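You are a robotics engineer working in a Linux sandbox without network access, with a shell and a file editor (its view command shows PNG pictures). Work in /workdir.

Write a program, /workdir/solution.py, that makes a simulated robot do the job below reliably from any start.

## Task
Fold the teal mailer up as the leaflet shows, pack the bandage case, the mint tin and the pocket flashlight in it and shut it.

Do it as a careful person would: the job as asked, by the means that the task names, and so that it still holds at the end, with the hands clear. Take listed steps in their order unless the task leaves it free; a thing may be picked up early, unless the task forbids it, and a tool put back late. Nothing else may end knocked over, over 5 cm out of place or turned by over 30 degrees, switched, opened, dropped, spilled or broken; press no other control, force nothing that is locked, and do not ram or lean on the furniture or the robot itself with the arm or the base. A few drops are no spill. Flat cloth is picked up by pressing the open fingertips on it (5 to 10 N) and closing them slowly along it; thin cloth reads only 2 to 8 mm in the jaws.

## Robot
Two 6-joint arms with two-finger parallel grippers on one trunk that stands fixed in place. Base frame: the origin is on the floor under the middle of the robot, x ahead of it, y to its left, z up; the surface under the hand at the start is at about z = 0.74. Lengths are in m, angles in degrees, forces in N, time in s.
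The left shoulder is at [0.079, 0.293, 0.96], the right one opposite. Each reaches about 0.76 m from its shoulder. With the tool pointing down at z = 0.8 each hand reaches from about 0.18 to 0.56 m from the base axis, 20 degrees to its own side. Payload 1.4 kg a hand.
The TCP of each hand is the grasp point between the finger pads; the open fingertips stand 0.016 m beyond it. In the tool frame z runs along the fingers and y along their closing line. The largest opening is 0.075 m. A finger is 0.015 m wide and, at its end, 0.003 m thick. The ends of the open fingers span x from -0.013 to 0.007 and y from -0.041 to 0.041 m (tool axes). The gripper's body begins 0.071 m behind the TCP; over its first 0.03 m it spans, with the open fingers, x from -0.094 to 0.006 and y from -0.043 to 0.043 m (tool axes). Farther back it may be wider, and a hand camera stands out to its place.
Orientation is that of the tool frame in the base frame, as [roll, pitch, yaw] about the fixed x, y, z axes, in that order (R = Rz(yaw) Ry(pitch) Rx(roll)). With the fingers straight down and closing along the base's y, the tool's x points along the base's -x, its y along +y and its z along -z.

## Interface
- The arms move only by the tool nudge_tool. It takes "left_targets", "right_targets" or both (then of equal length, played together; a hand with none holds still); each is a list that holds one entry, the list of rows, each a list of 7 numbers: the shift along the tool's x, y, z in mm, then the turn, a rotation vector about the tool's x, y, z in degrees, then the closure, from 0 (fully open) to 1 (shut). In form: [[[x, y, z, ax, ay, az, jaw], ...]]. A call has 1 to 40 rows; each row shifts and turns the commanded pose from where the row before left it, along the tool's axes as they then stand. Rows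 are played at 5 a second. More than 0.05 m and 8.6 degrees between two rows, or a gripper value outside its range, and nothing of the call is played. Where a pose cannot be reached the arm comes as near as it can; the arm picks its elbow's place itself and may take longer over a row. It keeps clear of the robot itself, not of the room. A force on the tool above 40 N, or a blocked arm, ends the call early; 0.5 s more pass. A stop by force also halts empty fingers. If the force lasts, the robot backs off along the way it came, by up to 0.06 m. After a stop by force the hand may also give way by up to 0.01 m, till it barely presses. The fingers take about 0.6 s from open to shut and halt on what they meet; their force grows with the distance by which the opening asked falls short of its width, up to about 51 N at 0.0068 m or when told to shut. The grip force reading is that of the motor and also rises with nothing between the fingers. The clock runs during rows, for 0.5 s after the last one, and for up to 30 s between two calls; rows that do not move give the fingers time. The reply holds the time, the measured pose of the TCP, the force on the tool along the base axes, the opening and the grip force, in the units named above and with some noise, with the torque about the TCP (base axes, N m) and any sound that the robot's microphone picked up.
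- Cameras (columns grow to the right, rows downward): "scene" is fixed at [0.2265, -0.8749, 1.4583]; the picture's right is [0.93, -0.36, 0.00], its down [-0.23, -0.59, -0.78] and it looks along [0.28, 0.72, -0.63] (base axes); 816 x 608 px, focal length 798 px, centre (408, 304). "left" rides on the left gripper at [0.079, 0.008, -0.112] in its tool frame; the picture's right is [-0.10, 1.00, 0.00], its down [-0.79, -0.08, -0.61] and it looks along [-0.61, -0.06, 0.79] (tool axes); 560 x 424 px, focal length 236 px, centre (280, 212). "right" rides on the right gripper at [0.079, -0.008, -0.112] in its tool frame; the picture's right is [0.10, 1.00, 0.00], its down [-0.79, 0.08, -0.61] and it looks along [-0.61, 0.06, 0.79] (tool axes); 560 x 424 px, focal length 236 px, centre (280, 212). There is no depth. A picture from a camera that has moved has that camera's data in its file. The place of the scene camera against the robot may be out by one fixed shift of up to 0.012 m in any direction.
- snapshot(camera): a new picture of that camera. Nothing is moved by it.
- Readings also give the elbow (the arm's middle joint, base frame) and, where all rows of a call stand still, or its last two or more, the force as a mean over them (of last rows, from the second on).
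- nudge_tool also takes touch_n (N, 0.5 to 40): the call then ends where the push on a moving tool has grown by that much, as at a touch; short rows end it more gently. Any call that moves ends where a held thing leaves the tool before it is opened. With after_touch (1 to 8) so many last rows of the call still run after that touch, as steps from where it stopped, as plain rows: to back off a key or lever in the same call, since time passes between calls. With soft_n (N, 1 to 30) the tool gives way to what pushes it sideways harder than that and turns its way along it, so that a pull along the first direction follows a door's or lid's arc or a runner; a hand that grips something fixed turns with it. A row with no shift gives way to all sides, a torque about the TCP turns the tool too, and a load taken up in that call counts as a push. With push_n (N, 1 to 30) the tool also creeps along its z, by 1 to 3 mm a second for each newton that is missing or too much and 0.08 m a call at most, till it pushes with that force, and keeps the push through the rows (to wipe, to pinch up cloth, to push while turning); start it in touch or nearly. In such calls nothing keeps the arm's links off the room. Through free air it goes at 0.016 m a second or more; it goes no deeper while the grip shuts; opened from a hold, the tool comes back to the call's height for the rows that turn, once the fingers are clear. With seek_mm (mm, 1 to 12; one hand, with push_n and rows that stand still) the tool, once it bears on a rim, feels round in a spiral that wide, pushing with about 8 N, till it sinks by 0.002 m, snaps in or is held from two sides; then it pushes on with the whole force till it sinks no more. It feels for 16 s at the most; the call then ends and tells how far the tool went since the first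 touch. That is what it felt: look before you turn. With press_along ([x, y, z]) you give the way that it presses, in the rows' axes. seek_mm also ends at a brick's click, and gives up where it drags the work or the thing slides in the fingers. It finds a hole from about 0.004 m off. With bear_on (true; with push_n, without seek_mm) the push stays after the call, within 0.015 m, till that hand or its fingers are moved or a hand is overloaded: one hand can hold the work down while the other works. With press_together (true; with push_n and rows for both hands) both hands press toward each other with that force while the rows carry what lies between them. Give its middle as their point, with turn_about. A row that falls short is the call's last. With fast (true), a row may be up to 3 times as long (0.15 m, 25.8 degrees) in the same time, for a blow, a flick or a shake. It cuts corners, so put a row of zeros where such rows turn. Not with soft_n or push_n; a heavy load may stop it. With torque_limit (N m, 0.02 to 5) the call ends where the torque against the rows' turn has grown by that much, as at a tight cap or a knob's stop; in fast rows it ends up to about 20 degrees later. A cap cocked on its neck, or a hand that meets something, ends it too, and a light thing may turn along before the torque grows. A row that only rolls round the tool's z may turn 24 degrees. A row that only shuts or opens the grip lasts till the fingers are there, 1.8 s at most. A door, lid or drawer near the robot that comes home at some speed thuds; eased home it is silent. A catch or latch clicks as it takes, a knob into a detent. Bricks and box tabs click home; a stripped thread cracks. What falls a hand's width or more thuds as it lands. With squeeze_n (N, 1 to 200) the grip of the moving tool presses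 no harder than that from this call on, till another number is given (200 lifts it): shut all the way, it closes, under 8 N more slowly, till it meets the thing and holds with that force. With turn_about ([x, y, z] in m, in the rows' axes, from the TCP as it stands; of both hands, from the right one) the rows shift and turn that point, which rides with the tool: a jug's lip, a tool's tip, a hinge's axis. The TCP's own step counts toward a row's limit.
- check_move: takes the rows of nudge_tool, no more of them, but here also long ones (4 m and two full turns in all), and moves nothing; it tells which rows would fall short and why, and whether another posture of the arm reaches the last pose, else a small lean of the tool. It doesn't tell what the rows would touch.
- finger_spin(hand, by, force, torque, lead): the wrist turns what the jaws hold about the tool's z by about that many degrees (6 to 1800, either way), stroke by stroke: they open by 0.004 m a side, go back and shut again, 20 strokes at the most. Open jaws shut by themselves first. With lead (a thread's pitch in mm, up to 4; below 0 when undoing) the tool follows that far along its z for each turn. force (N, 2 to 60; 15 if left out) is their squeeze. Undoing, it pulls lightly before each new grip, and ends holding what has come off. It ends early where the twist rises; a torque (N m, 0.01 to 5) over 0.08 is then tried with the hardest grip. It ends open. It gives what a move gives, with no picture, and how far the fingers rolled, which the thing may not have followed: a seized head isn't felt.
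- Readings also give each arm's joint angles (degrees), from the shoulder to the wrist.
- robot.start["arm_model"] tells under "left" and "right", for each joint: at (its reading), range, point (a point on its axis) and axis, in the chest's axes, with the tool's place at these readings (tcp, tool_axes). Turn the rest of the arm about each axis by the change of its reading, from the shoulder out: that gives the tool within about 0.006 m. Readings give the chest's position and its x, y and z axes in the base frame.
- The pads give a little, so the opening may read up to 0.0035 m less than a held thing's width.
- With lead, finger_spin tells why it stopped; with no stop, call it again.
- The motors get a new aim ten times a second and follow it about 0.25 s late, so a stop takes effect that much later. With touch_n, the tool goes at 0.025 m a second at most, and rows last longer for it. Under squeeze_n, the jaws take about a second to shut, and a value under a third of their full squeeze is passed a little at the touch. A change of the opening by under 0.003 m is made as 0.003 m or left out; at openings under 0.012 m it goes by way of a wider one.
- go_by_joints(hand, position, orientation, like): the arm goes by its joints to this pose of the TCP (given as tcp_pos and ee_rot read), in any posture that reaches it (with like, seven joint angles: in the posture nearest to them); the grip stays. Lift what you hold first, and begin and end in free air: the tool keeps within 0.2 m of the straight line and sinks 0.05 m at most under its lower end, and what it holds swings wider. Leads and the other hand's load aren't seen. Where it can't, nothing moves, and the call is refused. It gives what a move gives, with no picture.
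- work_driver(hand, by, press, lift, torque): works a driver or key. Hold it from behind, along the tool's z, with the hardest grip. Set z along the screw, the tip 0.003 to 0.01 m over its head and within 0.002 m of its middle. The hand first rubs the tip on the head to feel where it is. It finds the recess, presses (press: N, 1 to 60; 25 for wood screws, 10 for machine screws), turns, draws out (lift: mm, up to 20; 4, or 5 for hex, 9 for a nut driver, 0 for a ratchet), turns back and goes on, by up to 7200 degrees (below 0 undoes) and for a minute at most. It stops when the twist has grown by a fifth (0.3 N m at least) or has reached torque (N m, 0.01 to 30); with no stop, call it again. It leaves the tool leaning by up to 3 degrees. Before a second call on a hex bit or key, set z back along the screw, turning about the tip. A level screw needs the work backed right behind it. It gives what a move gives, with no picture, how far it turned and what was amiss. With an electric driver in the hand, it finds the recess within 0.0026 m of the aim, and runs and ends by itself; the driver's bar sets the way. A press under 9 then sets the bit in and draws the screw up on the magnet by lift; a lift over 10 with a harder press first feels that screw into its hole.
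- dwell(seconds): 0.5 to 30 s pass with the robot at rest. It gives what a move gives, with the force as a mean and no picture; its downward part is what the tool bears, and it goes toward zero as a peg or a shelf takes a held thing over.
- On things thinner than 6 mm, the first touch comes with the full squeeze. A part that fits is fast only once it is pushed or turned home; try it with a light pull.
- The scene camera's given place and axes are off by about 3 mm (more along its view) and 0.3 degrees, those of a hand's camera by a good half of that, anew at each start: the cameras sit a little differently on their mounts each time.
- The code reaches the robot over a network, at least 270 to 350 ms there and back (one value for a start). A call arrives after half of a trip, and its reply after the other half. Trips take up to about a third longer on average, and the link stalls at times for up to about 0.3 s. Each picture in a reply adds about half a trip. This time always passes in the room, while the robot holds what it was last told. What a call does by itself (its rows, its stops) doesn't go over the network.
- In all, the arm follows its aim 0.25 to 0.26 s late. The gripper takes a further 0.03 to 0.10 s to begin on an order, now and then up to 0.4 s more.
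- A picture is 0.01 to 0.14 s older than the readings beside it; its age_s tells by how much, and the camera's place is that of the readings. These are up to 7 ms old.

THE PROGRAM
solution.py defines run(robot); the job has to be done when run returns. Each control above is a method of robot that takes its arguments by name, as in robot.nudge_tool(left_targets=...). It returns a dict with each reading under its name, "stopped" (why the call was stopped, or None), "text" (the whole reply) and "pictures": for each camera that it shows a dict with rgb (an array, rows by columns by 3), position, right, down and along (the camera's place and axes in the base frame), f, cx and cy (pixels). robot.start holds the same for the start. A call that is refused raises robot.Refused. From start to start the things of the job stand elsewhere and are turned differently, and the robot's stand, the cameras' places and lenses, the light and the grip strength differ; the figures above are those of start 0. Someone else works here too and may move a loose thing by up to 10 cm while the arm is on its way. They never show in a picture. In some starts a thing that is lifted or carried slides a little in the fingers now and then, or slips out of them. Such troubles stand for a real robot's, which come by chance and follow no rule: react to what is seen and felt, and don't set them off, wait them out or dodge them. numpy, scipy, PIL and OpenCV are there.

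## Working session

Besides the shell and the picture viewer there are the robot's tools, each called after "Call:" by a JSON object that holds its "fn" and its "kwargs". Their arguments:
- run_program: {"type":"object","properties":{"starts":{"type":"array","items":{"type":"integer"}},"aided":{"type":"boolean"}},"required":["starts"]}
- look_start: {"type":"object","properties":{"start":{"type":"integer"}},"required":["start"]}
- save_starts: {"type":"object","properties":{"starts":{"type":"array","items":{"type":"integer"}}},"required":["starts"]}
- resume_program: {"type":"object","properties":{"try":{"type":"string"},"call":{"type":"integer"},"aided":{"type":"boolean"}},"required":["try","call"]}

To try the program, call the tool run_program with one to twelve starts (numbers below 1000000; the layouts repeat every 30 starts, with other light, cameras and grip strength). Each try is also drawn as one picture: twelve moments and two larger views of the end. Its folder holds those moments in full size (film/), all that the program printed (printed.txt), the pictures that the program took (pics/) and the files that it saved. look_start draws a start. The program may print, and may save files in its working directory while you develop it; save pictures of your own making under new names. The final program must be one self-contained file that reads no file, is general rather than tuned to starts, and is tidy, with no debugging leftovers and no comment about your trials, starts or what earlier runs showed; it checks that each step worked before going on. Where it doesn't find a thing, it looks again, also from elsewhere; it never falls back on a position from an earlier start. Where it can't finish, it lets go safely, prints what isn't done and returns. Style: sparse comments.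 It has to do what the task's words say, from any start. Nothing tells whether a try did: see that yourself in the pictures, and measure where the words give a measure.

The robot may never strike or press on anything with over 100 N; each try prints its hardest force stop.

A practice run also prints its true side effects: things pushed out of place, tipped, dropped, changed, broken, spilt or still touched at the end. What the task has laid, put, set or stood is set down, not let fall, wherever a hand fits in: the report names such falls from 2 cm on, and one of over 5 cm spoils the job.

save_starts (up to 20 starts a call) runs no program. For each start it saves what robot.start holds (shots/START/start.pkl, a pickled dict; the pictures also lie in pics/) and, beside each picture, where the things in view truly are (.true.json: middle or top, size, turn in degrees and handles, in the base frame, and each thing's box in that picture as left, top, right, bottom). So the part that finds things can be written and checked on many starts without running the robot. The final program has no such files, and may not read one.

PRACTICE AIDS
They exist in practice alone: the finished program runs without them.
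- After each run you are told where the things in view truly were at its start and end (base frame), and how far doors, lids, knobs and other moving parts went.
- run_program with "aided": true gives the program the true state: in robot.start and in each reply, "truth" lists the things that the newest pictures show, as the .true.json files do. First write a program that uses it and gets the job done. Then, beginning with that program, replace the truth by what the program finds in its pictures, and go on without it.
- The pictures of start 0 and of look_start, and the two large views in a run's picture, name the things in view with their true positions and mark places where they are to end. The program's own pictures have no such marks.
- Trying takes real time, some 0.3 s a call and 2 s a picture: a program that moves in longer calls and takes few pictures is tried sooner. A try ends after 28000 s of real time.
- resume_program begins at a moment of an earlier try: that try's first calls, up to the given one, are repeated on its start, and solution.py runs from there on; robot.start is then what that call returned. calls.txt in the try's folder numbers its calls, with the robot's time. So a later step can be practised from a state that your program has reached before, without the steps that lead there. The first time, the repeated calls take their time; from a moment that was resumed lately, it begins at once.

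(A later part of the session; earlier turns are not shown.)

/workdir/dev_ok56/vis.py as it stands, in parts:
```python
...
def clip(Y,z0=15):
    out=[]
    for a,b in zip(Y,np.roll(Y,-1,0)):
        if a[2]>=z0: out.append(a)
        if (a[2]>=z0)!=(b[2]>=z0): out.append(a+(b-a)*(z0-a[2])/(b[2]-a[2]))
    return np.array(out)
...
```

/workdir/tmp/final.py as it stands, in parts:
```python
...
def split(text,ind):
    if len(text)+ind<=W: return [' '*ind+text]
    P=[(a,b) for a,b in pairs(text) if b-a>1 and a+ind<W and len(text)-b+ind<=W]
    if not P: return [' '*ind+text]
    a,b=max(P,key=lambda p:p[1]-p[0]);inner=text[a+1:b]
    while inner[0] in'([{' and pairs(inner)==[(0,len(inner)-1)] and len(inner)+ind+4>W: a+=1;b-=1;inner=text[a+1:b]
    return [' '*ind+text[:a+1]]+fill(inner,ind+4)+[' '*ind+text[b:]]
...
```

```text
truly, at the start (base frame, m): teal mailer middle [0.314, 0.005, 0.741], turned -106.0 degrees; bandage case middle [0.613, 0.145, 0.748], turned -18.0 degrees; teal mailer inside top [0.317, 0.004, 0.743], turned -106.0 degrees; mint tin middle [0.484, 0.246, 0.748], turned -55.0 degrees; pocket flashlight middle [0.341, -0.399, 0.748], turned -174.0 degrees; teal mailer left outer wall middle [0.353, 0.139, 0.741], turned to 0.0 degrees (shut 90.0, open 0.0); teal mailer left front ear middle [0.258, 0.154, 0.741], turned to -0.0 degrees (shut 90.0, open 0.0); teal mailer left wall top middle [0.364, 0.176, 0.741], turned to 0.0 degrees (shut 90.0, open 0.0); teal mailer left inner wall middle [0.374, 0.213, 0.741], turned to 0.0 degrees (shut 90.0, open 0.0); teal mailer front wall middle [0.221, 0.032, 0.741], turned to 0.0 degrees (shut 90.0, open 0.0); teal mailer left back ear middle [0.441, 0.101, 0.741], turned to 0.0 degrees (shut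 90.0, open 0.0); teal mailer back wall middle [0.407, -0.022, 0.741], turned to -0.0 degrees (shut 90.0, open 0.0); teal mailer right wall top middle [0.264, -0.166, 0.741], turned to 0.0 degrees (shut 90.0, open 0.0); teal mailer right outer wall middle [0.275, -0.128, 0.741], turned to 0.0 degrees (shut 90.0, open 0.0); teal mailer right inner wall middle [0.253, -0.202, 0.741], turned to 0.0 degrees (shut 90.0, open 0.0); teal mailer right back ear middle [0.37, -0.144, 0.741], turned to 0.0 degrees (shut 90.0, open 0.0)
truly, at the end (base frame, m): teal mailer left wall top middle [0.396, 0.096, 0.813], turned to 86.8 degrees (shut 90.0, open 0.0); teal mailer right wall top middle [0.441, -0.1, 0.813], turned to 89.4 degrees (shut 90.0, open 0.0); teal mailer left outer wall middle [0.395, 0.099, 0.777], turned to 89.6 degrees (shut 90.0, open 0.0); teal mailer left lid wing middle [0.398, 0.088, 0.784], turned to 89.4 degrees (shut 90.0, open 0.0); teal mailer left inner wall middle [0.396, 0.092, 0.778], turned to 92.6 degrees (shut 90.0, open 0.0); teal mailer right outer wall middle [0.442, -0.103, 0.777], turned to 89.6 degrees (shut 90.0, open 0.0); teal mailer right lid wing middle [0.44, -0.092, 0.784], turned to 89.2 degrees (shut 90.0, open 0.0); teal mailer right inner wall middle [0.44, -0.096, 0.778], turned to 90.0 degrees (shut 90.0, open 0.0); teal mailer front wall middle [0.358, -0.016, 0.777], turned to 89.4 degrees (shut 90.0, open 0.0); teal mailer tuck flap middle [0.361, -0.015, 0.776], turned to 88.4 degrees (shut 90.0, open 0.0); teal mailer lid middle [0.419, -0.002, 0.81], turned to 91.2 degrees (shut 90.0, open 0.0)
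truly, parts that move: teal mailer left outer wall turns from 90 (shut) to 0 (open) degrees: 0 at the start, 0 to 90.5 on the way, 89.6 at the end; teal mailer left front ear turns from 90 (shut) to 0 (open) degrees: -0 at the start, -78.9 to 167.1 on the way, 89.6 at the end; teal mailer left wall top turns from 90 (shut) to 0 (open) degrees: 0 at the start, 0 to 90 on the way, 86.8 at the end; teal mailer left inner wall turns from 90 (shut) to 0 (open) degrees: 0 at the start, 0 to 138.1 on the way, 92.6 at the end; teal mailer front wall turns from 90 (shut) to 0 (open) degrees: 0 at the start, 0 to 161.6 on the way, 89.4 at the end; teal mailer left back ear turns from 90 (shut) to 0 (open) degrees: 0 at the start, 0 to 172 on the way, 89.6 at the end; teal mailer back wall turns from 90 (shut) to 0 (open) degrees: -0 at the start, -0.1 to 91.2 on the way, 91 at the end; teal mailer right wall top turns from 90 (shut) to 0 (open) degrees: 0 at the start, -0.6 to 91.6 on the way, 89.4 at the end
The mailer is folded, packed and shut.

start 169: the program ran to its end; ended at 742 s after 388 calls; force stops 1, the hardest at 40 N; side effects: none; picture: runs/148_start169/film.png
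truly, at the start (base frame, m): teal mailer middle [0.457, -0.034, 0.741], turned 174.0 degrees; bandage case middle [0.385, 0.316, 0.748], turned -177.0 degrees; teal mailer inside top [0.456, -0.038, 0.743], turned 174.0 degrees; mint tin middle [0.431, 0.176, 0.748], turned -14.0 degrees; pocket flashlight middle [0.385, -0.413, 0.748], turned 63.0 degrees; teal mailer right lid wing middle [0.317, -0.213, 0.741], turned to 0.0 degrees (shut 90.0, open 0.0); teal mailer right front ear middle [0.341, 0.075, 0.741], turned to -0.0 degrees (shut 90.0, open 0.0); teal mailer right back ear middle [0.319, -0.115, 0.741], turned to 0.0 degrees (shut 90.0, open 0.0); teal mailer lid middle [0.435, -0.225, 0.741], turned to -0.0 degrees (shut 90.0, open 0.0); teal mailer back wall middle [0.446, -0.131, 0.741], turned to -0.0 degrees (shut 90.0, open 0.0); teal mailer right wall top middle [0.28, -0.014, 0.741], turned to -0.0 degrees (shut 90.0, open 0.0); teal mailer right outer wall middle [0.319, -0.019, 0.741], turned to -0.0 degrees (shut 90.0, open 0.0); teal mailer right inner wall middle [0.242, -0.01, 0.741], turned to -0.0 degrees (shut 90.0, open 0.0); teal mailer tuck flap middle [0.425, -0.317, 0.741], turned to -0.0 degrees (shut 90.0, open 0.0); teal mailer front wall middle [0.467, 0.062, 0.741], turned to 0.0 degrees (shut 90.0, open 0.0); teal mailer left lid wing middle [0.553, -0.239, 0.741], turned to 0.0 degrees (shut 90.0, open 0.0)
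truly, at the end (base frame, m): teal mailer middle [0.389, 0.007, 0.741], turned -85.0 degrees; bandage case middle [0.461, 0.353, 0.748], turned -174.0 degrees; mint tin middle [0.357, 0.408, 0.748], turned 19.0 degrees; pocket flashlight middle [0.385, -0.413, 0.748], turned 63.0 degrees; teal mailer left wall top middle [0.381, 0.107, 0.812], turned to 90.6 degrees (shut 90.0, open 0.0); teal mailer right wall top middle [0.398, -0.093, 0.813], turned to 90.2 degrees (shut 90.0, open 0.0); teal mailer left outer wall middle [0.38, 0.11, 0.777], turned to 89.6 degrees (shut 90.0, open 0.0); teal mailer left inner wall middle [0.381, 0.103, 0.777], turned to 88.8 degrees (shut 90.0, open 0.0); teal mailer right inner wall middle [0.397, -0.089, 0.778], turned to 89.2 degrees (shut 90.0, open 0.0); teal mailer right outer wall middle [0.398, -0.096, 0.777], turned to 89.6 degrees (shut 90.0, open 0.0); teal mailer left back ear middle [0.415, 0.11, 0.776], turned to 89.5 degrees (shut 90.0, open 0.0); teal mailer left lid wing middle [0.444, 0.131, 0.873], turned to -1.4 degrees (shut 90.0, open 0.0); teal mailer right front ear middle [0.363, -0.096, 0.776], turned to 89.5 degrees (shut 90.0, open 0.0); teal mailer right back ear middle [0.432, -0.09, 0.776], turned to 89.5 degrees (shut 90.0, open 0.0); teal mailer right lid wing middle [0.463, -0.106, 0.873], turned to 0.0 degrees (shut 90.0, open 0.0); teal mailer lid middle [0.453, 0.012, 0.872], turned to -1.0 degrees (shut 90.0, open 0.0)
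truly, parts that move: teal mailer right lid wing turns from 90 (shut) to 0 (open) degrees: 0 at the start, 0 to 0.1 on the way, 0 at the end; teal mailer right front ear turns from 90 (shut) to 0 (open) degrees: -0 at the start, -78.9 to 164 on the way, 89.5 at the end; teal mailer right back ear turns from 90 (shut) to 0 (open) degrees: 0 at the start, 0 to 172 on the way, 89.5 at the end; teal mailer lid turns from 90 (shut) to 0 (open) degrees: -0 at the start, -1.4 to -0 on the way, -1 at the end; teal mailer back wall turns from 90 (shut) to 0 (open) degrees: -0 at the start, -0 to 91.9 on the way, 89 at the end; teal mailer right wall top turns from 90 (shut) to 0 (open) degrees: -0 at the start, -0.6 to 90.9 on the way, 90.2 at the end; teal mailer right outer wall turns from 90 (shut) to 0 (open) degrees: -0 at the start, -0 to 90.4 on the way, 89.6 at the end; teal mailer right inner wall turns from 90 (shut) to 0 (open) degrees: -0 at the start, -0 to 138.6 on the way, 89.2 at the end
Stopped: stopped in row 2 (left hand): the force on the tool passed its limit at 40 N (the readings are from after the stop); the commanded pose is now the measured one. Not done: close the sides, pack the bandage case, pack the mint tin, pack the pocket flashlight, fold the right wing, fold the left wing, fold the tuck, shut the lid

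start 170: the program ran to its end; ended at 1056 s after 508 calls; force stops 0; side effects: none; picture: runs/148_start170/film.png
truly, at the start (base frame, m): teal mailer middle [0.428, 0.068, 0.741], turned -97.0 degrees; bandage case middle [0.682, 0.339, 0.748], turned 76.0 degrees; teal mailer inside top [0.432, 0.068, 0.743], turned -97.0 degrees; mint tin middle [0.543, 0.363, 0.748], turned -99.0 degrees; pocket flashlight middle [0.572, -0.325, 0.748], turned 106.0 degrees; teal mailer right front ear middle [0.317, -0.046, 0.741], turned to -0.0 degrees (shut 90.0, open 0.0); teal mailer right outer wall middle [0.41, -0.069, 0.741], turned to 0.0 degrees (shut 90.0, open 0.0); teal mailer right wall top middle [0.405, -0.108, 0.741], turned to 0.0 degrees (shut 90.0, open 0.0); teal mailer right inner wall middle [0.4, -0.146, 0.741], turned to 0.0 degrees (shut 90.0, open 0.0); teal mailer front wall middle [0.332, 0.081, 0.741], turned to 0.0 degrees (shut 90.0, open 0.0); teal mailer right back ear middle [0.506, -0.071, 0.741], turned to 0.0 degrees (shut 90.0, open 0.0); teal mailer left front ear middle [0.35, 0.207, 0.741], turned to -0.0 degrees (shut 90.0, open 0.0); teal mailer back wall middle [0.524, 0.056, 0.741], turned to -0.0 degrees (shut 90.0, open 0.0); teal mailer left inner wall middle [0.456, 0.283, 0.741], turned to 0.0 degrees (shut 90.0, open 0.0); teal mailer left wall top middle [0.451, 0.245, 0.741], turned to 0.0 degrees (shut 90.0, open 0.0); teal mailer left outer wall middle [0.446, 0.206, 0.741], turned to 0.0 degrees (shut 90.0, open 0.0)
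truly, at the end (base frame, m): teal mailer left wall top middle [0.395, 0.082, 0.813], turned to 87.8 degrees (shut 90.0, open 0.0); teal mailer right wall top middle [0.432, -0.115, 0.813], turned to 88.7 degrees (shut 90.0, open 0.0); teal mailer left outer wall middle [0.394, 0.085, 0.777], turned to 89.6 degrees (shut 90.0, open 0.0); teal mailer left lid wing middle [0.397, 0.074, 0.784], turned to 90.0 degrees (shut 90.0, open 0.0); teal mailer left inner wall middle [0.396, 0.078, 0.778], turned to 91.6 degrees (shut 90.0, open 0.0); teal mailer right outer wall middle [0.432, -0.118, 0.777], turned to 89.6 degrees (shut 90.0, open 0.0); teal mailer right lid wing middle [0.431, -0.107, 0.784], turned to 89.2 degrees (shut 90.0, open 0.0); teal mailer right inner wall middle [0.431, -0.111, 0.778], turned to 90.7 degrees (shut 90.0, open 0.0); teal mailer front wall middle [0.352, -0.028, 0.777], turned to 89.3 degrees (shut 90.0, open 0.0); teal mailer tuck flap middle [0.355, -0.027, 0.776], turned to 88.4 degrees (shut 90.0, open 0.0); teal mailer lid middle [0.414, -0.016, 0.81], turned to 91.2 degrees (shut 90.0, open 0.0); teal mailer back wall middle [0.473, -0.005, 0.777], turned to 91.0 degrees (shut 90.0, open 0.0)
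truly, parts that move: teal mailer right front ear turns from 90 (shut) to 0 (open) degrees: -0 at the start, -78.9 to 163.5 on the way, 89.6 at the end; teal mailer right outer wall turns from 90 (shut) to 0 (open) degrees: 0 at the start, 0 to 90.4 on the way, 89.6 at the end; teal mailer right wall top turns from 90 (shut) to 0 (open) degrees: 0 at the start, -0.7 to 90.9 on the way, 88.7 at the end; teal mailer right inner wall turns from 90 (shut) to 0 (open) degrees: 0 at the start, 0 to 137.9 on the way, 90.7 at the end; teal mailer front wall turns from 90 (shut) to 0 (open) degrees: 0 at the start, 0 to 161.6 on the way, 89.3 at the end; teal mailer right back ear turns from 90 (shut) to 0 (open) degrees: 0 at the start, 0 to 172 on the way, 89.6 at the end; teal mailer left front ear turns from 90 (shut) to 0 (open) degrees: -0 at the start, -78.9 to 167.2 on the way, 89.6 at the end; teal mailer back wall turns from 90 (shut) to 0 (open) degrees: -0 at the start, -0.1 to 91.6 on the way, 91 at the end
The mailer is folded, packed and shut.

start 171: the program ran to its end; ended at 949 s after 475 calls; force stops 0; side effects: none; picture: runs/148_start171/film.png
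truly, at the start (base frame, m): teal mailer middle [0.351, 0.013, 0.741], turned -108.0 degrees; bandage case middle [0.498, 0.325, 0.748], turned 83.0 degrees; teal mailer inside top [0.355, 0.012, 0.743], turned -108.0 degrees; mint tin middle [0.567, 0.172, 0.748], turned 135.0 degrees; pocket flashlight middle [0.416, -0.468, 0.748], turned 104.0 degrees; teal mailer right outer wall middle [0.309, -0.12, 0.741], turned to 0.0 degrees (shut 90.0, open 0.0); teal mailer right wall top middle [0.297, -0.157, 0.741], turned to 0.0 degrees (shut 90.0, open 0.0); teal mailer right inner wall middle [0.285, -0.193, 0.741], turned to 0.0 degrees (shut 90.0, open 0.0); teal mailer right front ear middle [0.221, -0.08, 0.741], turned to -0.0 degrees (shut 90.0, open 0.0); teal mailer right back ear middle [0.403, -0.138, 0.741], turned to 0.0 degrees (shut 90.0, open 0.0); teal mailer front wall middle [0.259, 0.042, 0.741], turned to 0.0 degrees (shut 90.0, open 0.0); teal mailer back wall middle [0.444, -0.017, 0.741], turned to -0.0 degrees (shut 90.0, open 0.0); teal mailer left front ear middle [0.299, 0.163, 0.741], turned to -0.0 degrees (shut 90.0, open 0.0); teal mailer right lid wing middle [0.499, -0.159, 0.741], turned to 0.0 degrees (shut 90.0, open 0.0); teal mailer left outer wall middle [0.393, 0.145, 0.741], turned to 0.0 degrees (shut 90.0, open 0.0); teal mailer lid middle [0.534, -0.046, 0.741], turned to -0.0 degrees (shut 90.0, open 0.0)
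truly, at the end (base frame, m): teal mailer left wall top middle [0.397, 0.082, 0.813], turned to 87.5 degrees (shut 90.0, open 0.0); teal mailer right wall top middle [0.424, -0.117, 0.813], turned to 90.2 degrees (shut 90.0, open 0.0); teal mailer left outer wall middle [0.396, 0.085, 0.777], turned to 89.6 degrees (shut 90.0, open 0.0); teal mailer left lid wing middle [0.399, 0.074, 0.784], turned to 89.2 degrees (shut 90.0, open 0.0); teal mailer left inner wall middle [0.397, 0.078, 0.778], turned to 91.9 degrees (shut 90.0, open 0.0); teal mailer right outer wall middle [0.424, -0.12, 0.777], turned to 89.6 degrees (shut 90.0, open 0.0); teal mailer right lid wing middle [0.424, -0.108, 0.784], turned to 90.6 degrees (shut 90.0, open 0.0); teal mailer right inner wall middle [0.423, -0.113, 0.778], turned to 89.2 degrees (shut 90.0, open 0.0); teal mailer front wall middle [0.349, -0.026, 0.777], turned to 89.3 degrees (shut 90.0, open 0.0); teal mailer tuck flap middle [0.352, -0.025, 0.776], turned to 88.5 degrees (shut 90.0, open 0.0); teal mailer lid middle [0.411, -0.017, 0.81], turned to 91.2 degrees (shut 90.0, open 0.0); teal mailer back wall middle [0.471, -0.009, 0.777], turned to 91.0 degrees (shut 90.0, open 0.0)
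truly, parts that move: teal mailer right outer wall turns from 90 (shut) to 0 (open) degrees: 0 at the start, 0 to 90.5 on the way, 89.6 at the end; teal mailer right wall top turns from 90 (shut) to 0 (open) degrees: 0 at the start, -0.5 to 92 on the way, 90.2 at the end; teal mailer right inner wall turns from 90 (shut) to 0 (open) degrees: 0 at the start, 0 to 138.1 on the way, 89.2 at the end; teal mailer right front ear turns from 90 (shut) to 0 (open) degrees: -0 at the start, -78.9 to 166 on the way, 89.6 at the end; teal mailer right back ear turns from 90 (shut) to 0 (open) degrees: 0 at the start, 0 to 172 on the way, 89.5 at the end; teal mailer front wall turns from 90 (shut) to 0 (open) degrees: 0 at the start, 0 to 161.7 on the way, 89.3 at the end; teal mailer back wall turns from 90 (shut) to 0 (open) degrees: -0 at the start, -0 to 91.1 on the way, 91 at the end; teal mailer left front ear turns from 90 (shut) to 0 (open) degrees: -0 at the start, -78.9 to 166.6 on the way, 89.6 at the end
The mailer is folded, packed and shut.

start 172: the program ran to its end; ended at 1058 s after 543 calls; force stops 0; side effects: none; picture: runs/148_start172/film.png
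truly, at the start (base frame, m): teal mailer middle [0.521, 0.108, 0.741], turned 54.0 degrees; bandage case middle [0.412, 0.437, 0.748], turned -167.0 degrees; teal mailer inside top [0.517, 0.11, 0.743], turned 54.0 degrees; mint tin middle [0.603, 0.397, 0.748], turned -55.0 degrees; pocket flashlight middle [0.37, -0.31, 0.748], turned -46.0 degrees; teal mailer tuck flap middle [0.29, 0.273, 0.741], turned to -0.0 degrees (shut 90.0, open 0.0); teal mailer lid middle [0.364, 0.22, 0.741], turned to -0.0 degrees (shut 90.0, open 0.0); teal mailer left lid wing middle [0.295, 0.123, 0.741], turned to 0.0 degrees (shut 90.0, open 0.0); teal mailer left inner wall middle [0.395, -0.068, 0.741], turned to 0.0 degrees (shut 90.0, open 0.0); teal mailer back wall middle [0.442, 0.164, 0.741], turned to -0.0 degrees (shut 90.0, open 0.0); teal mailer right lid wing middle [0.433, 0.316, 0.741], turned to 0.0 degrees (shut 90.0, open 0.0); teal mailer left wall top middle [0.417, -0.037, 0.741], turned to 0.0 degrees (shut 90.0, open 0.0); teal mailer left back ear middle [0.369, 0.06, 0.741], turned to 0.0 degrees (shut 90.0, open 0.0); teal mailer left outer wall middle [0.44, -0.005, 0.741], turned to 0.0 degrees (shut 90.0, open 0.0); teal mailer right back ear middle [0.517, 0.267, 0.741], turned to 0.0 degrees (shut 90.0, open 0.0); teal mailer left front ear middle [0.524, -0.052, 0.741], turned to -0.0 degrees (shut 90.0, open 0.0)
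truly, at the end (base frame, m): teal mailer left wall top middle [0.391, 0.09, 0.813], turned to 89.5 degrees (shut 90.0, open 0.0); teal mailer right wall top middle [0.435, -0.106, 0.813], turned to 88.7 degrees (shut 90.0, open 0.0); teal mailer left outer wall middle [0.391, 0.093, 0.777], turned to 89.6 degrees (shut 90.0, open 0.0); teal mailer right outer wall middle [0.435, -0.109, 0.777], turned to 89.6 degrees (shut 90.0, open 0.0); teal mailer left lid wing middle [0.394, 0.083, 0.784], turned to 89.3 degrees (shut 90.0, open 0.0); teal mailer left inner wall middle [0.392, 0.086, 0.778], turned to 89.9 degrees (shut 90.0, open 0.0); teal mailer right lid wing middle [0.434, -0.098, 0.784], turned to 89.2 degrees (shut 90.0, open 0.0); teal mailer right inner wall middle [0.434, -0.102, 0.778], turned to 90.7 degrees (shut 90.0, open 0.0); teal mailer front wall middle [0.353, -0.021, 0.777], turned to 89.3 degrees (shut 90.0, open 0.0); teal mailer tuck flap middle [0.356, -0.02, 0.776], turned to 88.5 degrees (shut 90.0, open 0.0); teal mailer lid middle [0.413, -0.008, 0.81], turned to 91.2 degrees (shut 90.0, open 0.0); teal mailer back wall middle [0.472, 0.005, 0.777], turned to 91.0 degrees (shut 90.0, open 0.0)
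truly, parts that move: teal mailer tuck flap turns from 90 (shut) to 0 (open) degrees: -0 at the start, -0 to 127.2 on the way, 88.5 at the end; teal mailer lid turns from 90 (shut) to 0 (open) degrees: -0 at the start, -2.4 to 91.2 on the way, 91.2 at the end; teal mailer left lid wing turns from 90 (shut) to 0 (open) degrees: 0 at the start, -3.1 to 172 on the way, 89.3 at the end; teal mailer left inner wall turns from 90 (shut) to 0 (open) degrees: 0 at the start, 0 to 139 on the way, 89.9 at the end; teal mailer back wall turns from 90 (shut) to 0 (open) degrees: -0 at the start, -0 to 92 on the way, 91 at the end; teal mailer right lid wing turns from 90 (shut) to 0 (open) degrees: 0 at the start, 0 to 172 on the way, 89.2 at the end; teal mailer left wall top turns from 90 (shut) to 0 (open) degrees: 0 at the start, -0.6 to 91.3 on the way, 89.5 at the end; teal mailer left back ear turns from 90 (shut) to 0 (open) degrees: 0 at the start, 0 to 172 on the way, 89.6 at the end
The mailer is folded, packed and shut.

start 173: the program ran to its end; ended at 940 s after 480 calls; force stops 0; side effects: none; picture: runs/148_start173/film.png
truly, at the start (base frame, m): teal mailer middle [0.41, -0.129, 0.741], turned -80.0 degrees; bandage case middle [0.315, 0.206, 0.748], turned -125.0 degrees; teal mailer inside top [0.414, -0.129, 0.743], turned -80.0 degrees; mint tin middle [0.563, 0.194, 0.748], turned -127.0 degrees; pocket flashlight middle [0.377, -0.427, 0.748], turned 14.0 degrees; teal mailer front wall middle [0.315, -0.147, 0.741], turned to 0.0 degrees (shut 90.0, open 0.0); teal mailer right front ear middle [0.339, -0.272, 0.741], turned to -0.0 degrees (shut 90.0, open 0.0); teal mailer right outer wall middle [0.435, -0.266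, 0.741], turned to 0.0 degrees (shut 90.0, open 0.0); teal mailer right wall top middle [0.442, -0.304, 0.741], turned to 0.0 degrees (shut 90.0, open 0.0); teal mailer back wall middle [0.506, -0.112, 0.741], turned to -0.0 degrees (shut 90.0, open 0.0); teal mailer left front ear middle [0.293, -0.021, 0.741], turned to -0.0 degrees (shut 90.0, open 0.0); teal mailer right back ear middle [0.527, -0.237, 0.741], turned to 0.0 degrees (shut 90.0, open 0.0); teal mailer left inner wall middle [0.371, 0.083, 0.741], turned to 0.0 degrees (shut 90.0, open 0.0); teal mailer right inner wall middle [0.449, -0.342, 0.741], turned to 0.0 degrees (shut 90.0, open 0.0); teal mailer left outer wall middle [0.385, 0.007, 0.741], turned to 0.0 degrees (shut 90.0, open 0.0); teal mailer left wall top middle [0.378, 0.046, 0.741], turned to 0.0 degrees (shut 90.0, open 0.0)
truly, at the end (base frame, m): teal mailer left wall top middle [0.387, 0.084, 0.813], turned to 86.9 degrees (shut 90.0, open 0.0); teal mailer right wall top middle [0.425, -0.113, 0.813], turned to 89.3 degrees (shut 90.0, open 0.0); teal mailer left outer wall middle [0.387, 0.087, 0.777], turned to 89.6 degrees (shut 90.0, open 0.0); teal mailer left lid wing middle [0.39, 0.077, 0.784], turned to 89.2 degrees (shut 90.0, open 0.0); teal mailer left inner wall middle [0.388, 0.08, 0.778], turned to 92.5 degrees (shut 90.0, open 0.0); teal mailer right outer wall middle [0.426, -0.116, 0.777], turned to 89.6 degrees (shut 90.0, open 0.0); teal mailer right lid wing middle [0.425, -0.105, 0.784], turned to 89.2 degrees (shut 90.0, open 0.0); teal mailer right inner wall middle [0.425, -0.109, 0.778], turned to 90.1 degrees (shut 90.0, open 0.0); teal mailer front wall middle [0.345, -0.026, 0.777], turned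 to 89.3 degrees (shut 90.0, open 0.0); teal mailer tuck flap middle [0.348, -0.026, 0.776], turned to 88.5 degrees (shut 90.0, open 0.0); teal mailer lid middle [0.406, -0.014, 0.81], turned to 91.2 degrees (shut 90.0, open 0.0); teal mailer back wall middle [0.466, -0.003, 0.777], turned to 91.0 degrees (shut 90.0, open 0.0)
truly, parts that move: teal mailer front wall turns from 90 (shut) to 0 (open) degrees: 0 at the start, 0 to 161.6 on the way, 89.3 at the end; teal mailer right front ear turns from 90 (shut) to 0 (open) degrees: -0 at the start, -78.9 to 166.9 on the way, 89.6 at the end; teal mailer right outer wall turns from 90 (shut) to 0 (open) degrees: 0 at the start, 0 to 90.4 on the way, 89.6 at the end; teal mailer right wall top turns from 90 (shut) to 0 (open) degrees: 0 at the start, -0.5 to 90.7 on the way, 89.3 at the end; teal mailer back wall turns from 90 (shut) to 0 (open) degrees: -0 at the start, -0.1 to 92.2 on the way, 91 at the end; teal mailer left front ear turns from 90 (shut) to 0 (open) degrees: -0 at the start, -78.9 to 166.5 on the way, 89.6 at the end; teal mailer right back ear turns from 90 (shut) to 0 (open) degrees: 0 at the start, 0 to 172 on the way, 89.6 at the end; teal mailer left inner wall turns from 90 (shut) to 0 (open) degrees: 0 at the start, 0 to 139.1 on the way, 92.5 at the end
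The mailer is folded, packed and shut.
```

```bash
cd /workdir && cmp solution.py tmp/final_148.py && echo same; sed -n 176,236p src/d_fold.py; tail -42 runs/148_start169/calls.txt | tr '\n' ';'; ls runs/148_start169/film runs/148_start169/pics | tail -30 | tr '\n' ' '
```

```text
same
        inside=((178,52,57,4),(195,51,48,6),(210,49,40,7),(225,47,33,8),(240,46,29,8),(255,45,26,7))
        return come,rise,[between(V(99,73+3*(a<200))+ray(a)*r-ray(a+90)*3,V(104.5,z),(-3,-F)) for a,r,z,F in inside]
    def roll_side(s,h):
        high,near=s.roll_way(h)[0][:2];s.move({h:[s.goal(h).but(UP*50),high]},step=40);s.anchor(h);s.move({h:[near]},step=40);s.glance(h);come,rise,inside=s.roll_way(h)
        s.move({h:come[2:]},step=20)
        s.follow(h,rise,step=12,tolerance=12)
        s.follow(h,inside,limit=38,step=12,squeeze_n=6);s.log('  in',s.lag(h),s.opening(h),s.ang())
    def on_roll(s,h,gap,F=0): return s.at(h,(100,-36,79+2*(F==0)),lean(40),(0,1,0),1-gap/75,F=-F*UP,depth=-71)
    def seat(s,h):
        """Pinch the rolled wall, ease the grip so that the tabs stay over their slots, and press with the palm."""
        def P(gap,F=0): return s.on_roll(h,gap,F)
        def bear(gap,F,hold):
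            for share in(1,.85,.7):
                try: return s.move({h:[P(gap,F*share)]},hold=hold)
                except Trouble: s.log('  eased',F*share,s.tab(h));s.move({OTHER[h]:[s.held[OTHER[h]]]})
        def press(gap,reading,hold):
            bear(gap,norm(s.goal(h).F)+np.clip(reading-s.force(h)[2],-4,5),hold);s.log('  press',reading,norm(s.goal(h).F),s.tab(h))
        s.move({h:[P(0).but(UP*11)]},hold=3,squeeze_n=9)
        for F in(14,19,24):
            bear(0,F,3);s.log('  pinched',F,s.tip_in_box(h),s.tab(h))
            if s.opening(h)<10: break
        if not 6<s.opening(h)<13: raise Trouble('the side is not rolled in')
        for gap in(9.5,9.8,9.2,10.1)*4:
            s.move({h:[P(13)]},hold=1,squeeze_n=25);s.move({h:[P(gap)]},hold=2);s.log('  gap',gap,s.tab(h))
            if s.last[h+'_gripper_force']>32: continue
            bear(gap,25,6)
            for reading in(28,31,34):
                if s.clicks<2: press(gap,reading,10)
            press(14,31,8)
            if s.clicks>=2: return press(14,33,8)
    def leave_wall(s,h):
        now=s.goal(h).slack();s.held.pop(h,None);free=now.but(jaw=.55)
        return [now,now,free,free,free.but(Rz(s.box()[2])@V(0,-.15,1)*(TABLE+125-free.p[2]))]
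    def close_side(s,h):
        s.clicks=0
        for _ in range(3):
            with suppress(Trouble):
                s.roll_side(h)
                if h=='right': s.hold_back(90)
                s.check('rolled');s.seat(h)
            if s.clicks>=2: break
            s.log('TROUBLE side',s.ang());s.back_off(h)
            if h=='right': s.hold_back(85)
            for crease,rest in(('outer',42),('top',8),('inner',68)): s.doubt(f'{h} {crease}',10,rest)
            s.park(h);s.glance(h,h+' outer',h+' inner')
        else: raise Trouble(f'the {h} side would not close')
        s.held[h]=s.on_roll(h,0,11);s.move({h:[s.held[h]]},squeeze_n=25);s.doubt('front',1.5,89)
        for crease in('outer','top','inner','front ear','back ear'): s.doubt(f'{h} {crease}',1,90)
    def close_sides(s):
        s.raise_back();s.check('raised');s.close_side('right');s.turn_ear_in('left');s.check('right');s.close_side('left')
        s.move({h:[s.goal(h).but(jaw=.55)]*2+[goal.but(jaw=.55) for goal in s.leave_wall(h)[2:]] for h in HANDS})
        s.doubt('back',1,89.5);s.doubt('front',1,89.5);s.doubt('box',(4,4,2))
    def on_wall(s,h,jaw=1,up=0,F=(0,0,0)): return s.at(h,(100,-27,56+up),lean(42),(0,1,0),jaw,F=F)
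    def take_wall(s,h):
        s.move({h:[s.on_wall(h,.5,110),s.on_wall(h,.5,60)]},step=45);s.glance(h)
        s.move({h:[s.on_wall(h,.5,35),s.on_wall(h,.5)]});s.settle(h,2.5);s.move({h:[s.on_wall(h)]},hold=2,squeeze_n=40);s.log('  wall',s.opening(h),s.lag(h),s.ang())
        if not 5<s.opening(h)<16: raise Trouble('missed the side wall')
    def carry(s,h,target):
        """Slide the box by the wall that the hand holds."""
        start=s.box();shift=-s.off(target);pull=V(*shift[:2],0)@Rz(start[2]);pull*=V(SIDE[h],1,1)*2/(norm(pull)+5);way=[]
        for u in np.linspace(0,1,5): s.x[AT['box']]=start+shift*u;way.append(s.on_wall(h,F=pull*(u<1)))
347 652.5 s nudge_tool;348 654.9 s nudge_tool;349 656.8 s nudge_tool;350 658.5 s nudge_tool;351 660.7 s nudge_tool;352 662.4 s nudge_tool;353 663.8 s nudge_tool;354 665.8 s nudge_tool;355 669.3 s nudge_tool;356 672.2 s nudge_tool;357 674.9 s nudge_tool;358 676.9 s nudge_tool;359 681.4 s nudge_tool;360 684.2 s nudge_tool;361 686.2 s nudge_tool;362 687.3 s go_by_joints;363 689.4 s nudge_tool;364 689.8 s snapshot;365 690.5 s snapshot;366 692.7 s nudge_tool;367 695.5 s nudge_tool;368 697.4 s nudge_tool;369 699.3 s nudge_tool;370 701.4 s nudge_tool;371 703.1 s nudge_tool;372 705.1 s nudge_tool;373 706.6 s nudge_tool;374 707.9 s nudge_tool;375 709.4 s nudge_tool;376 711.0 s nudge_tool;377 712.9 s nudge_tool;378 715.2 s nudge_tool;379 717.6 s nudge_tool;380 719.3 s nudge_tool;381 722.8 s nudge_tool;382 725.8 s nudge_tool;383 728.6 s nudge_tool;384 731.2 s nudge_tool;385 733.4 s nudge_tool;386 734.8 s nudge_tool;387 738.5 s nudge_tool;388 742.0 s nudge_tool;325_scene.json 325_scene.png 326_right.json 326_right.png 329_scene.json 329_scene.png 330_left.json 330_left.png 331_right.json 331_right.png 333_scene.json 333_scene.png 334_left.json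 334_left.png 341_scene.json 341_scene.png 342_right.json 342_right.png 348_scene.json 348_scene.png 349_left.json 349_left.png 358_scene.json 358_scene.png 359_right.json 359_right.png 393_scene.json 393_scene.png 394_left.json 394_left.png 
```

View /workdir/runs/148_start169/film.png

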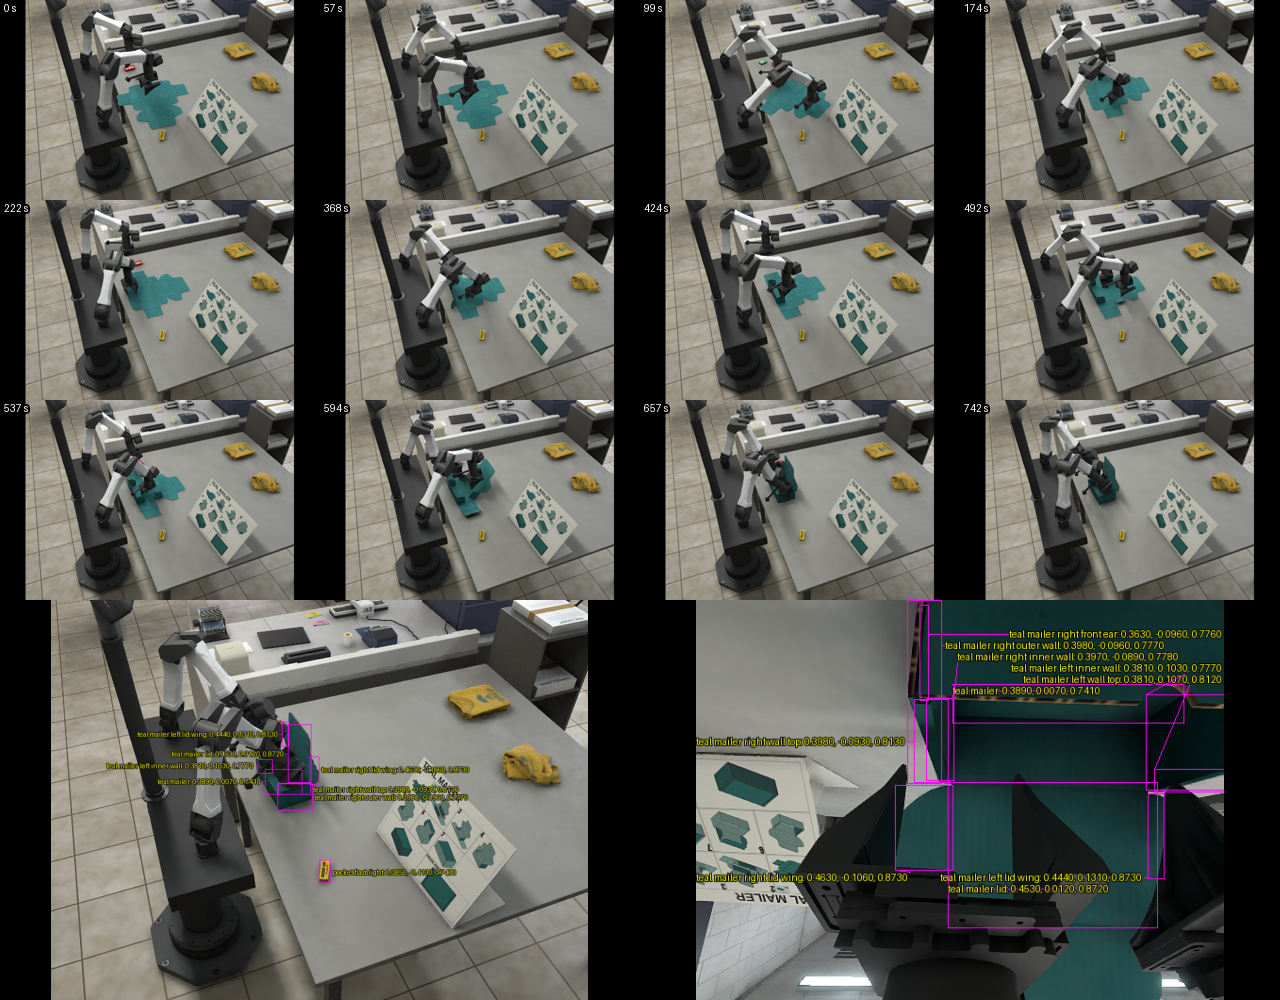

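```bash
cd /workdir && python3 - <<'E'
import cv2,glob,numpy as np,os
tiles=[]
for n in range(162,174):
    if n==169: continue
    fs=sorted(f for f in glob.glob(f'runs/148_start{n}/pics/*.png') if 'scene' not in f)
    best=None
    for f in fs[int(len(fs)*.72):]:
        im=cv2.imread(f);H,S,Vv=cv2.split(cv2.cvtColor(im,cv2.COLOR_BGR2HSV));ok=(S>110)&(Vv>35)
        teal=(ok&(H>78)&(H<105)).astype(np.uint8)
        pts=cv2.findNonZero(cv2.morphologyEx(teal,cv2.MORPH_OPEN,np.ones((7,7),np.uint8)))
        if pts is None: continue
        hull=np.zeros_like(teal);cv2.fillConvexPoly(hull,cv2.convexHull(pts),1);ok&=hull>0
        sc=min((ok&((H<8)|(H>170))).sum(),(ok&(H>45)&(H<75)).sum(),(ok&(H>15)&(H<38)).sum())
        if best is None or sc>best[0]: best=sc,f,im
    im=np.clip(255*(best[2]/255.)**.65,0,255).astype(np.uint8);im=cv2.resize(im,(420,318))
    cv2.putText(im,f'{n} {os.path.basename(best[1])}',(5,18),0,.55,(255,255,255),2);tiles.append(im);print(n,best[0],os.path.basename(best[1]),'of',os.path.basename(fs[-1]))
tiles.append(np.zeros_like(tiles[0]))
cv2.imwrite('/tmp/packed.png',np.vstack([np.hstack(tiles[i:i+4]) for i in(0,4,8)]))
E
cmp solution.py tmp/final_148.py && echo "solution.py unchanged"
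```

```text
162 1940 514_right.png of 628_right.png
163 2233 402_right.png of 514_right.png
164 1904 394_right.png of 506_right.png
165 1915 417_right.png of 526_right.png
166 2073 529_right.png of 638_right.png
167 1850 428_right.png of 541_right.png
168 1829 417_right.png of 523_right.png
170 1923 425_right.png of 536_right.png
171 2079 393_right.png of 503_right.png
172 1775 460_right.png of 572_right.png
173 1827 398_right.png of 511_right.png
solution.py unchanged
```

View /tmp/packed.png

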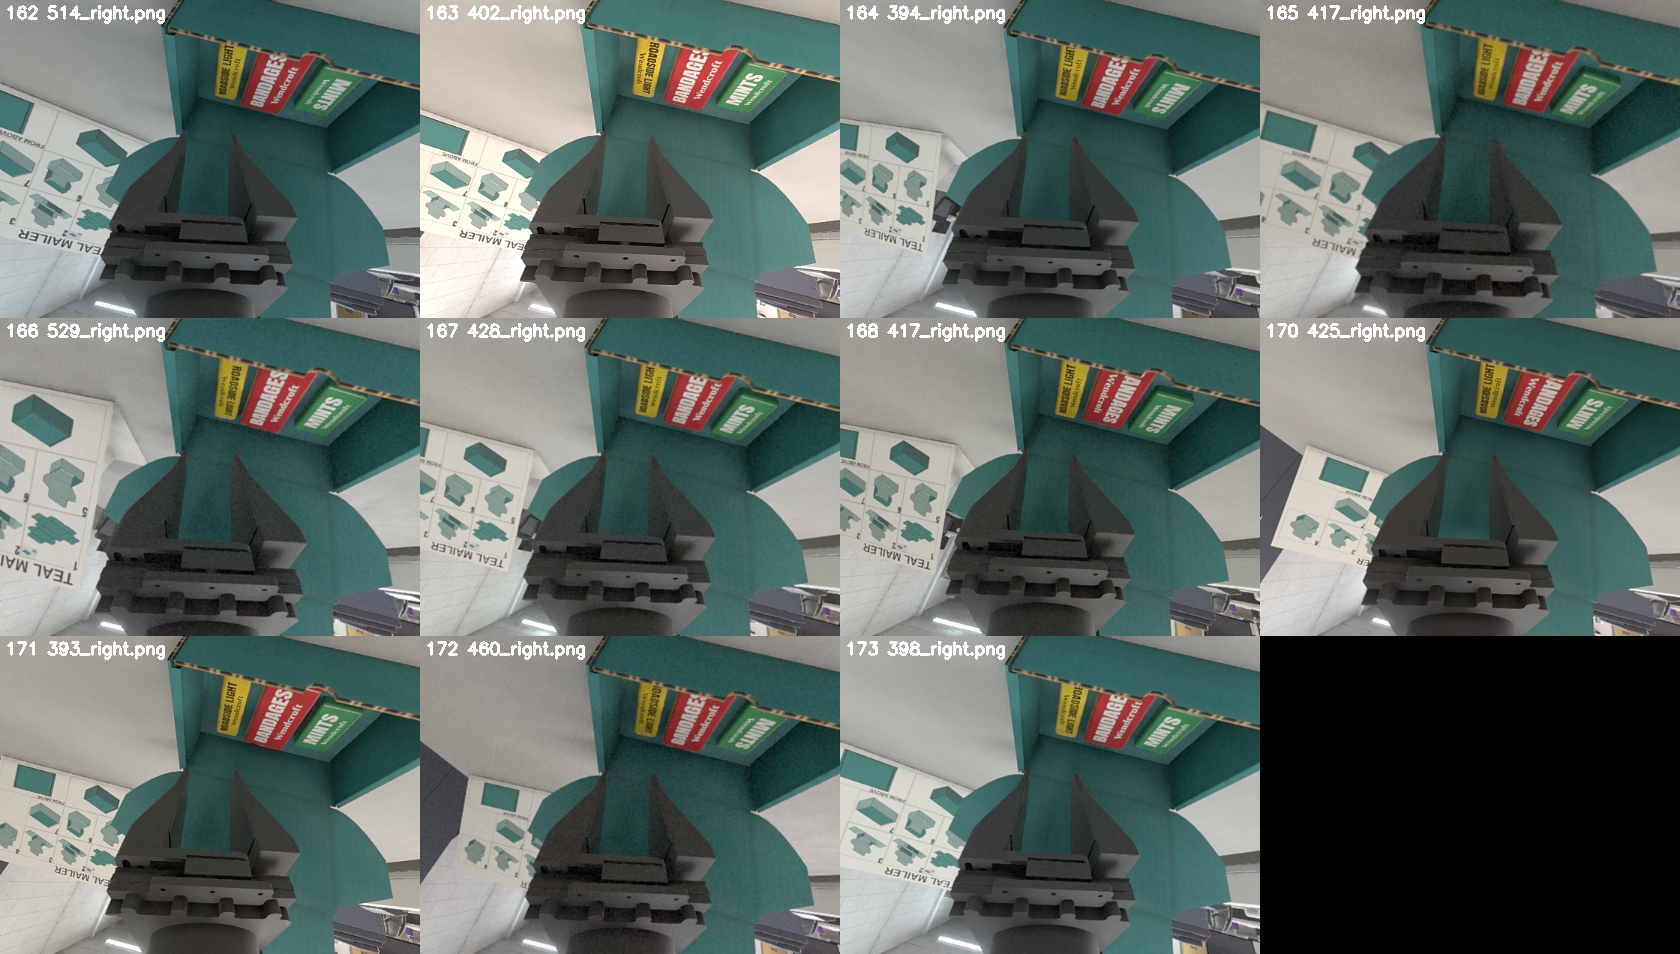

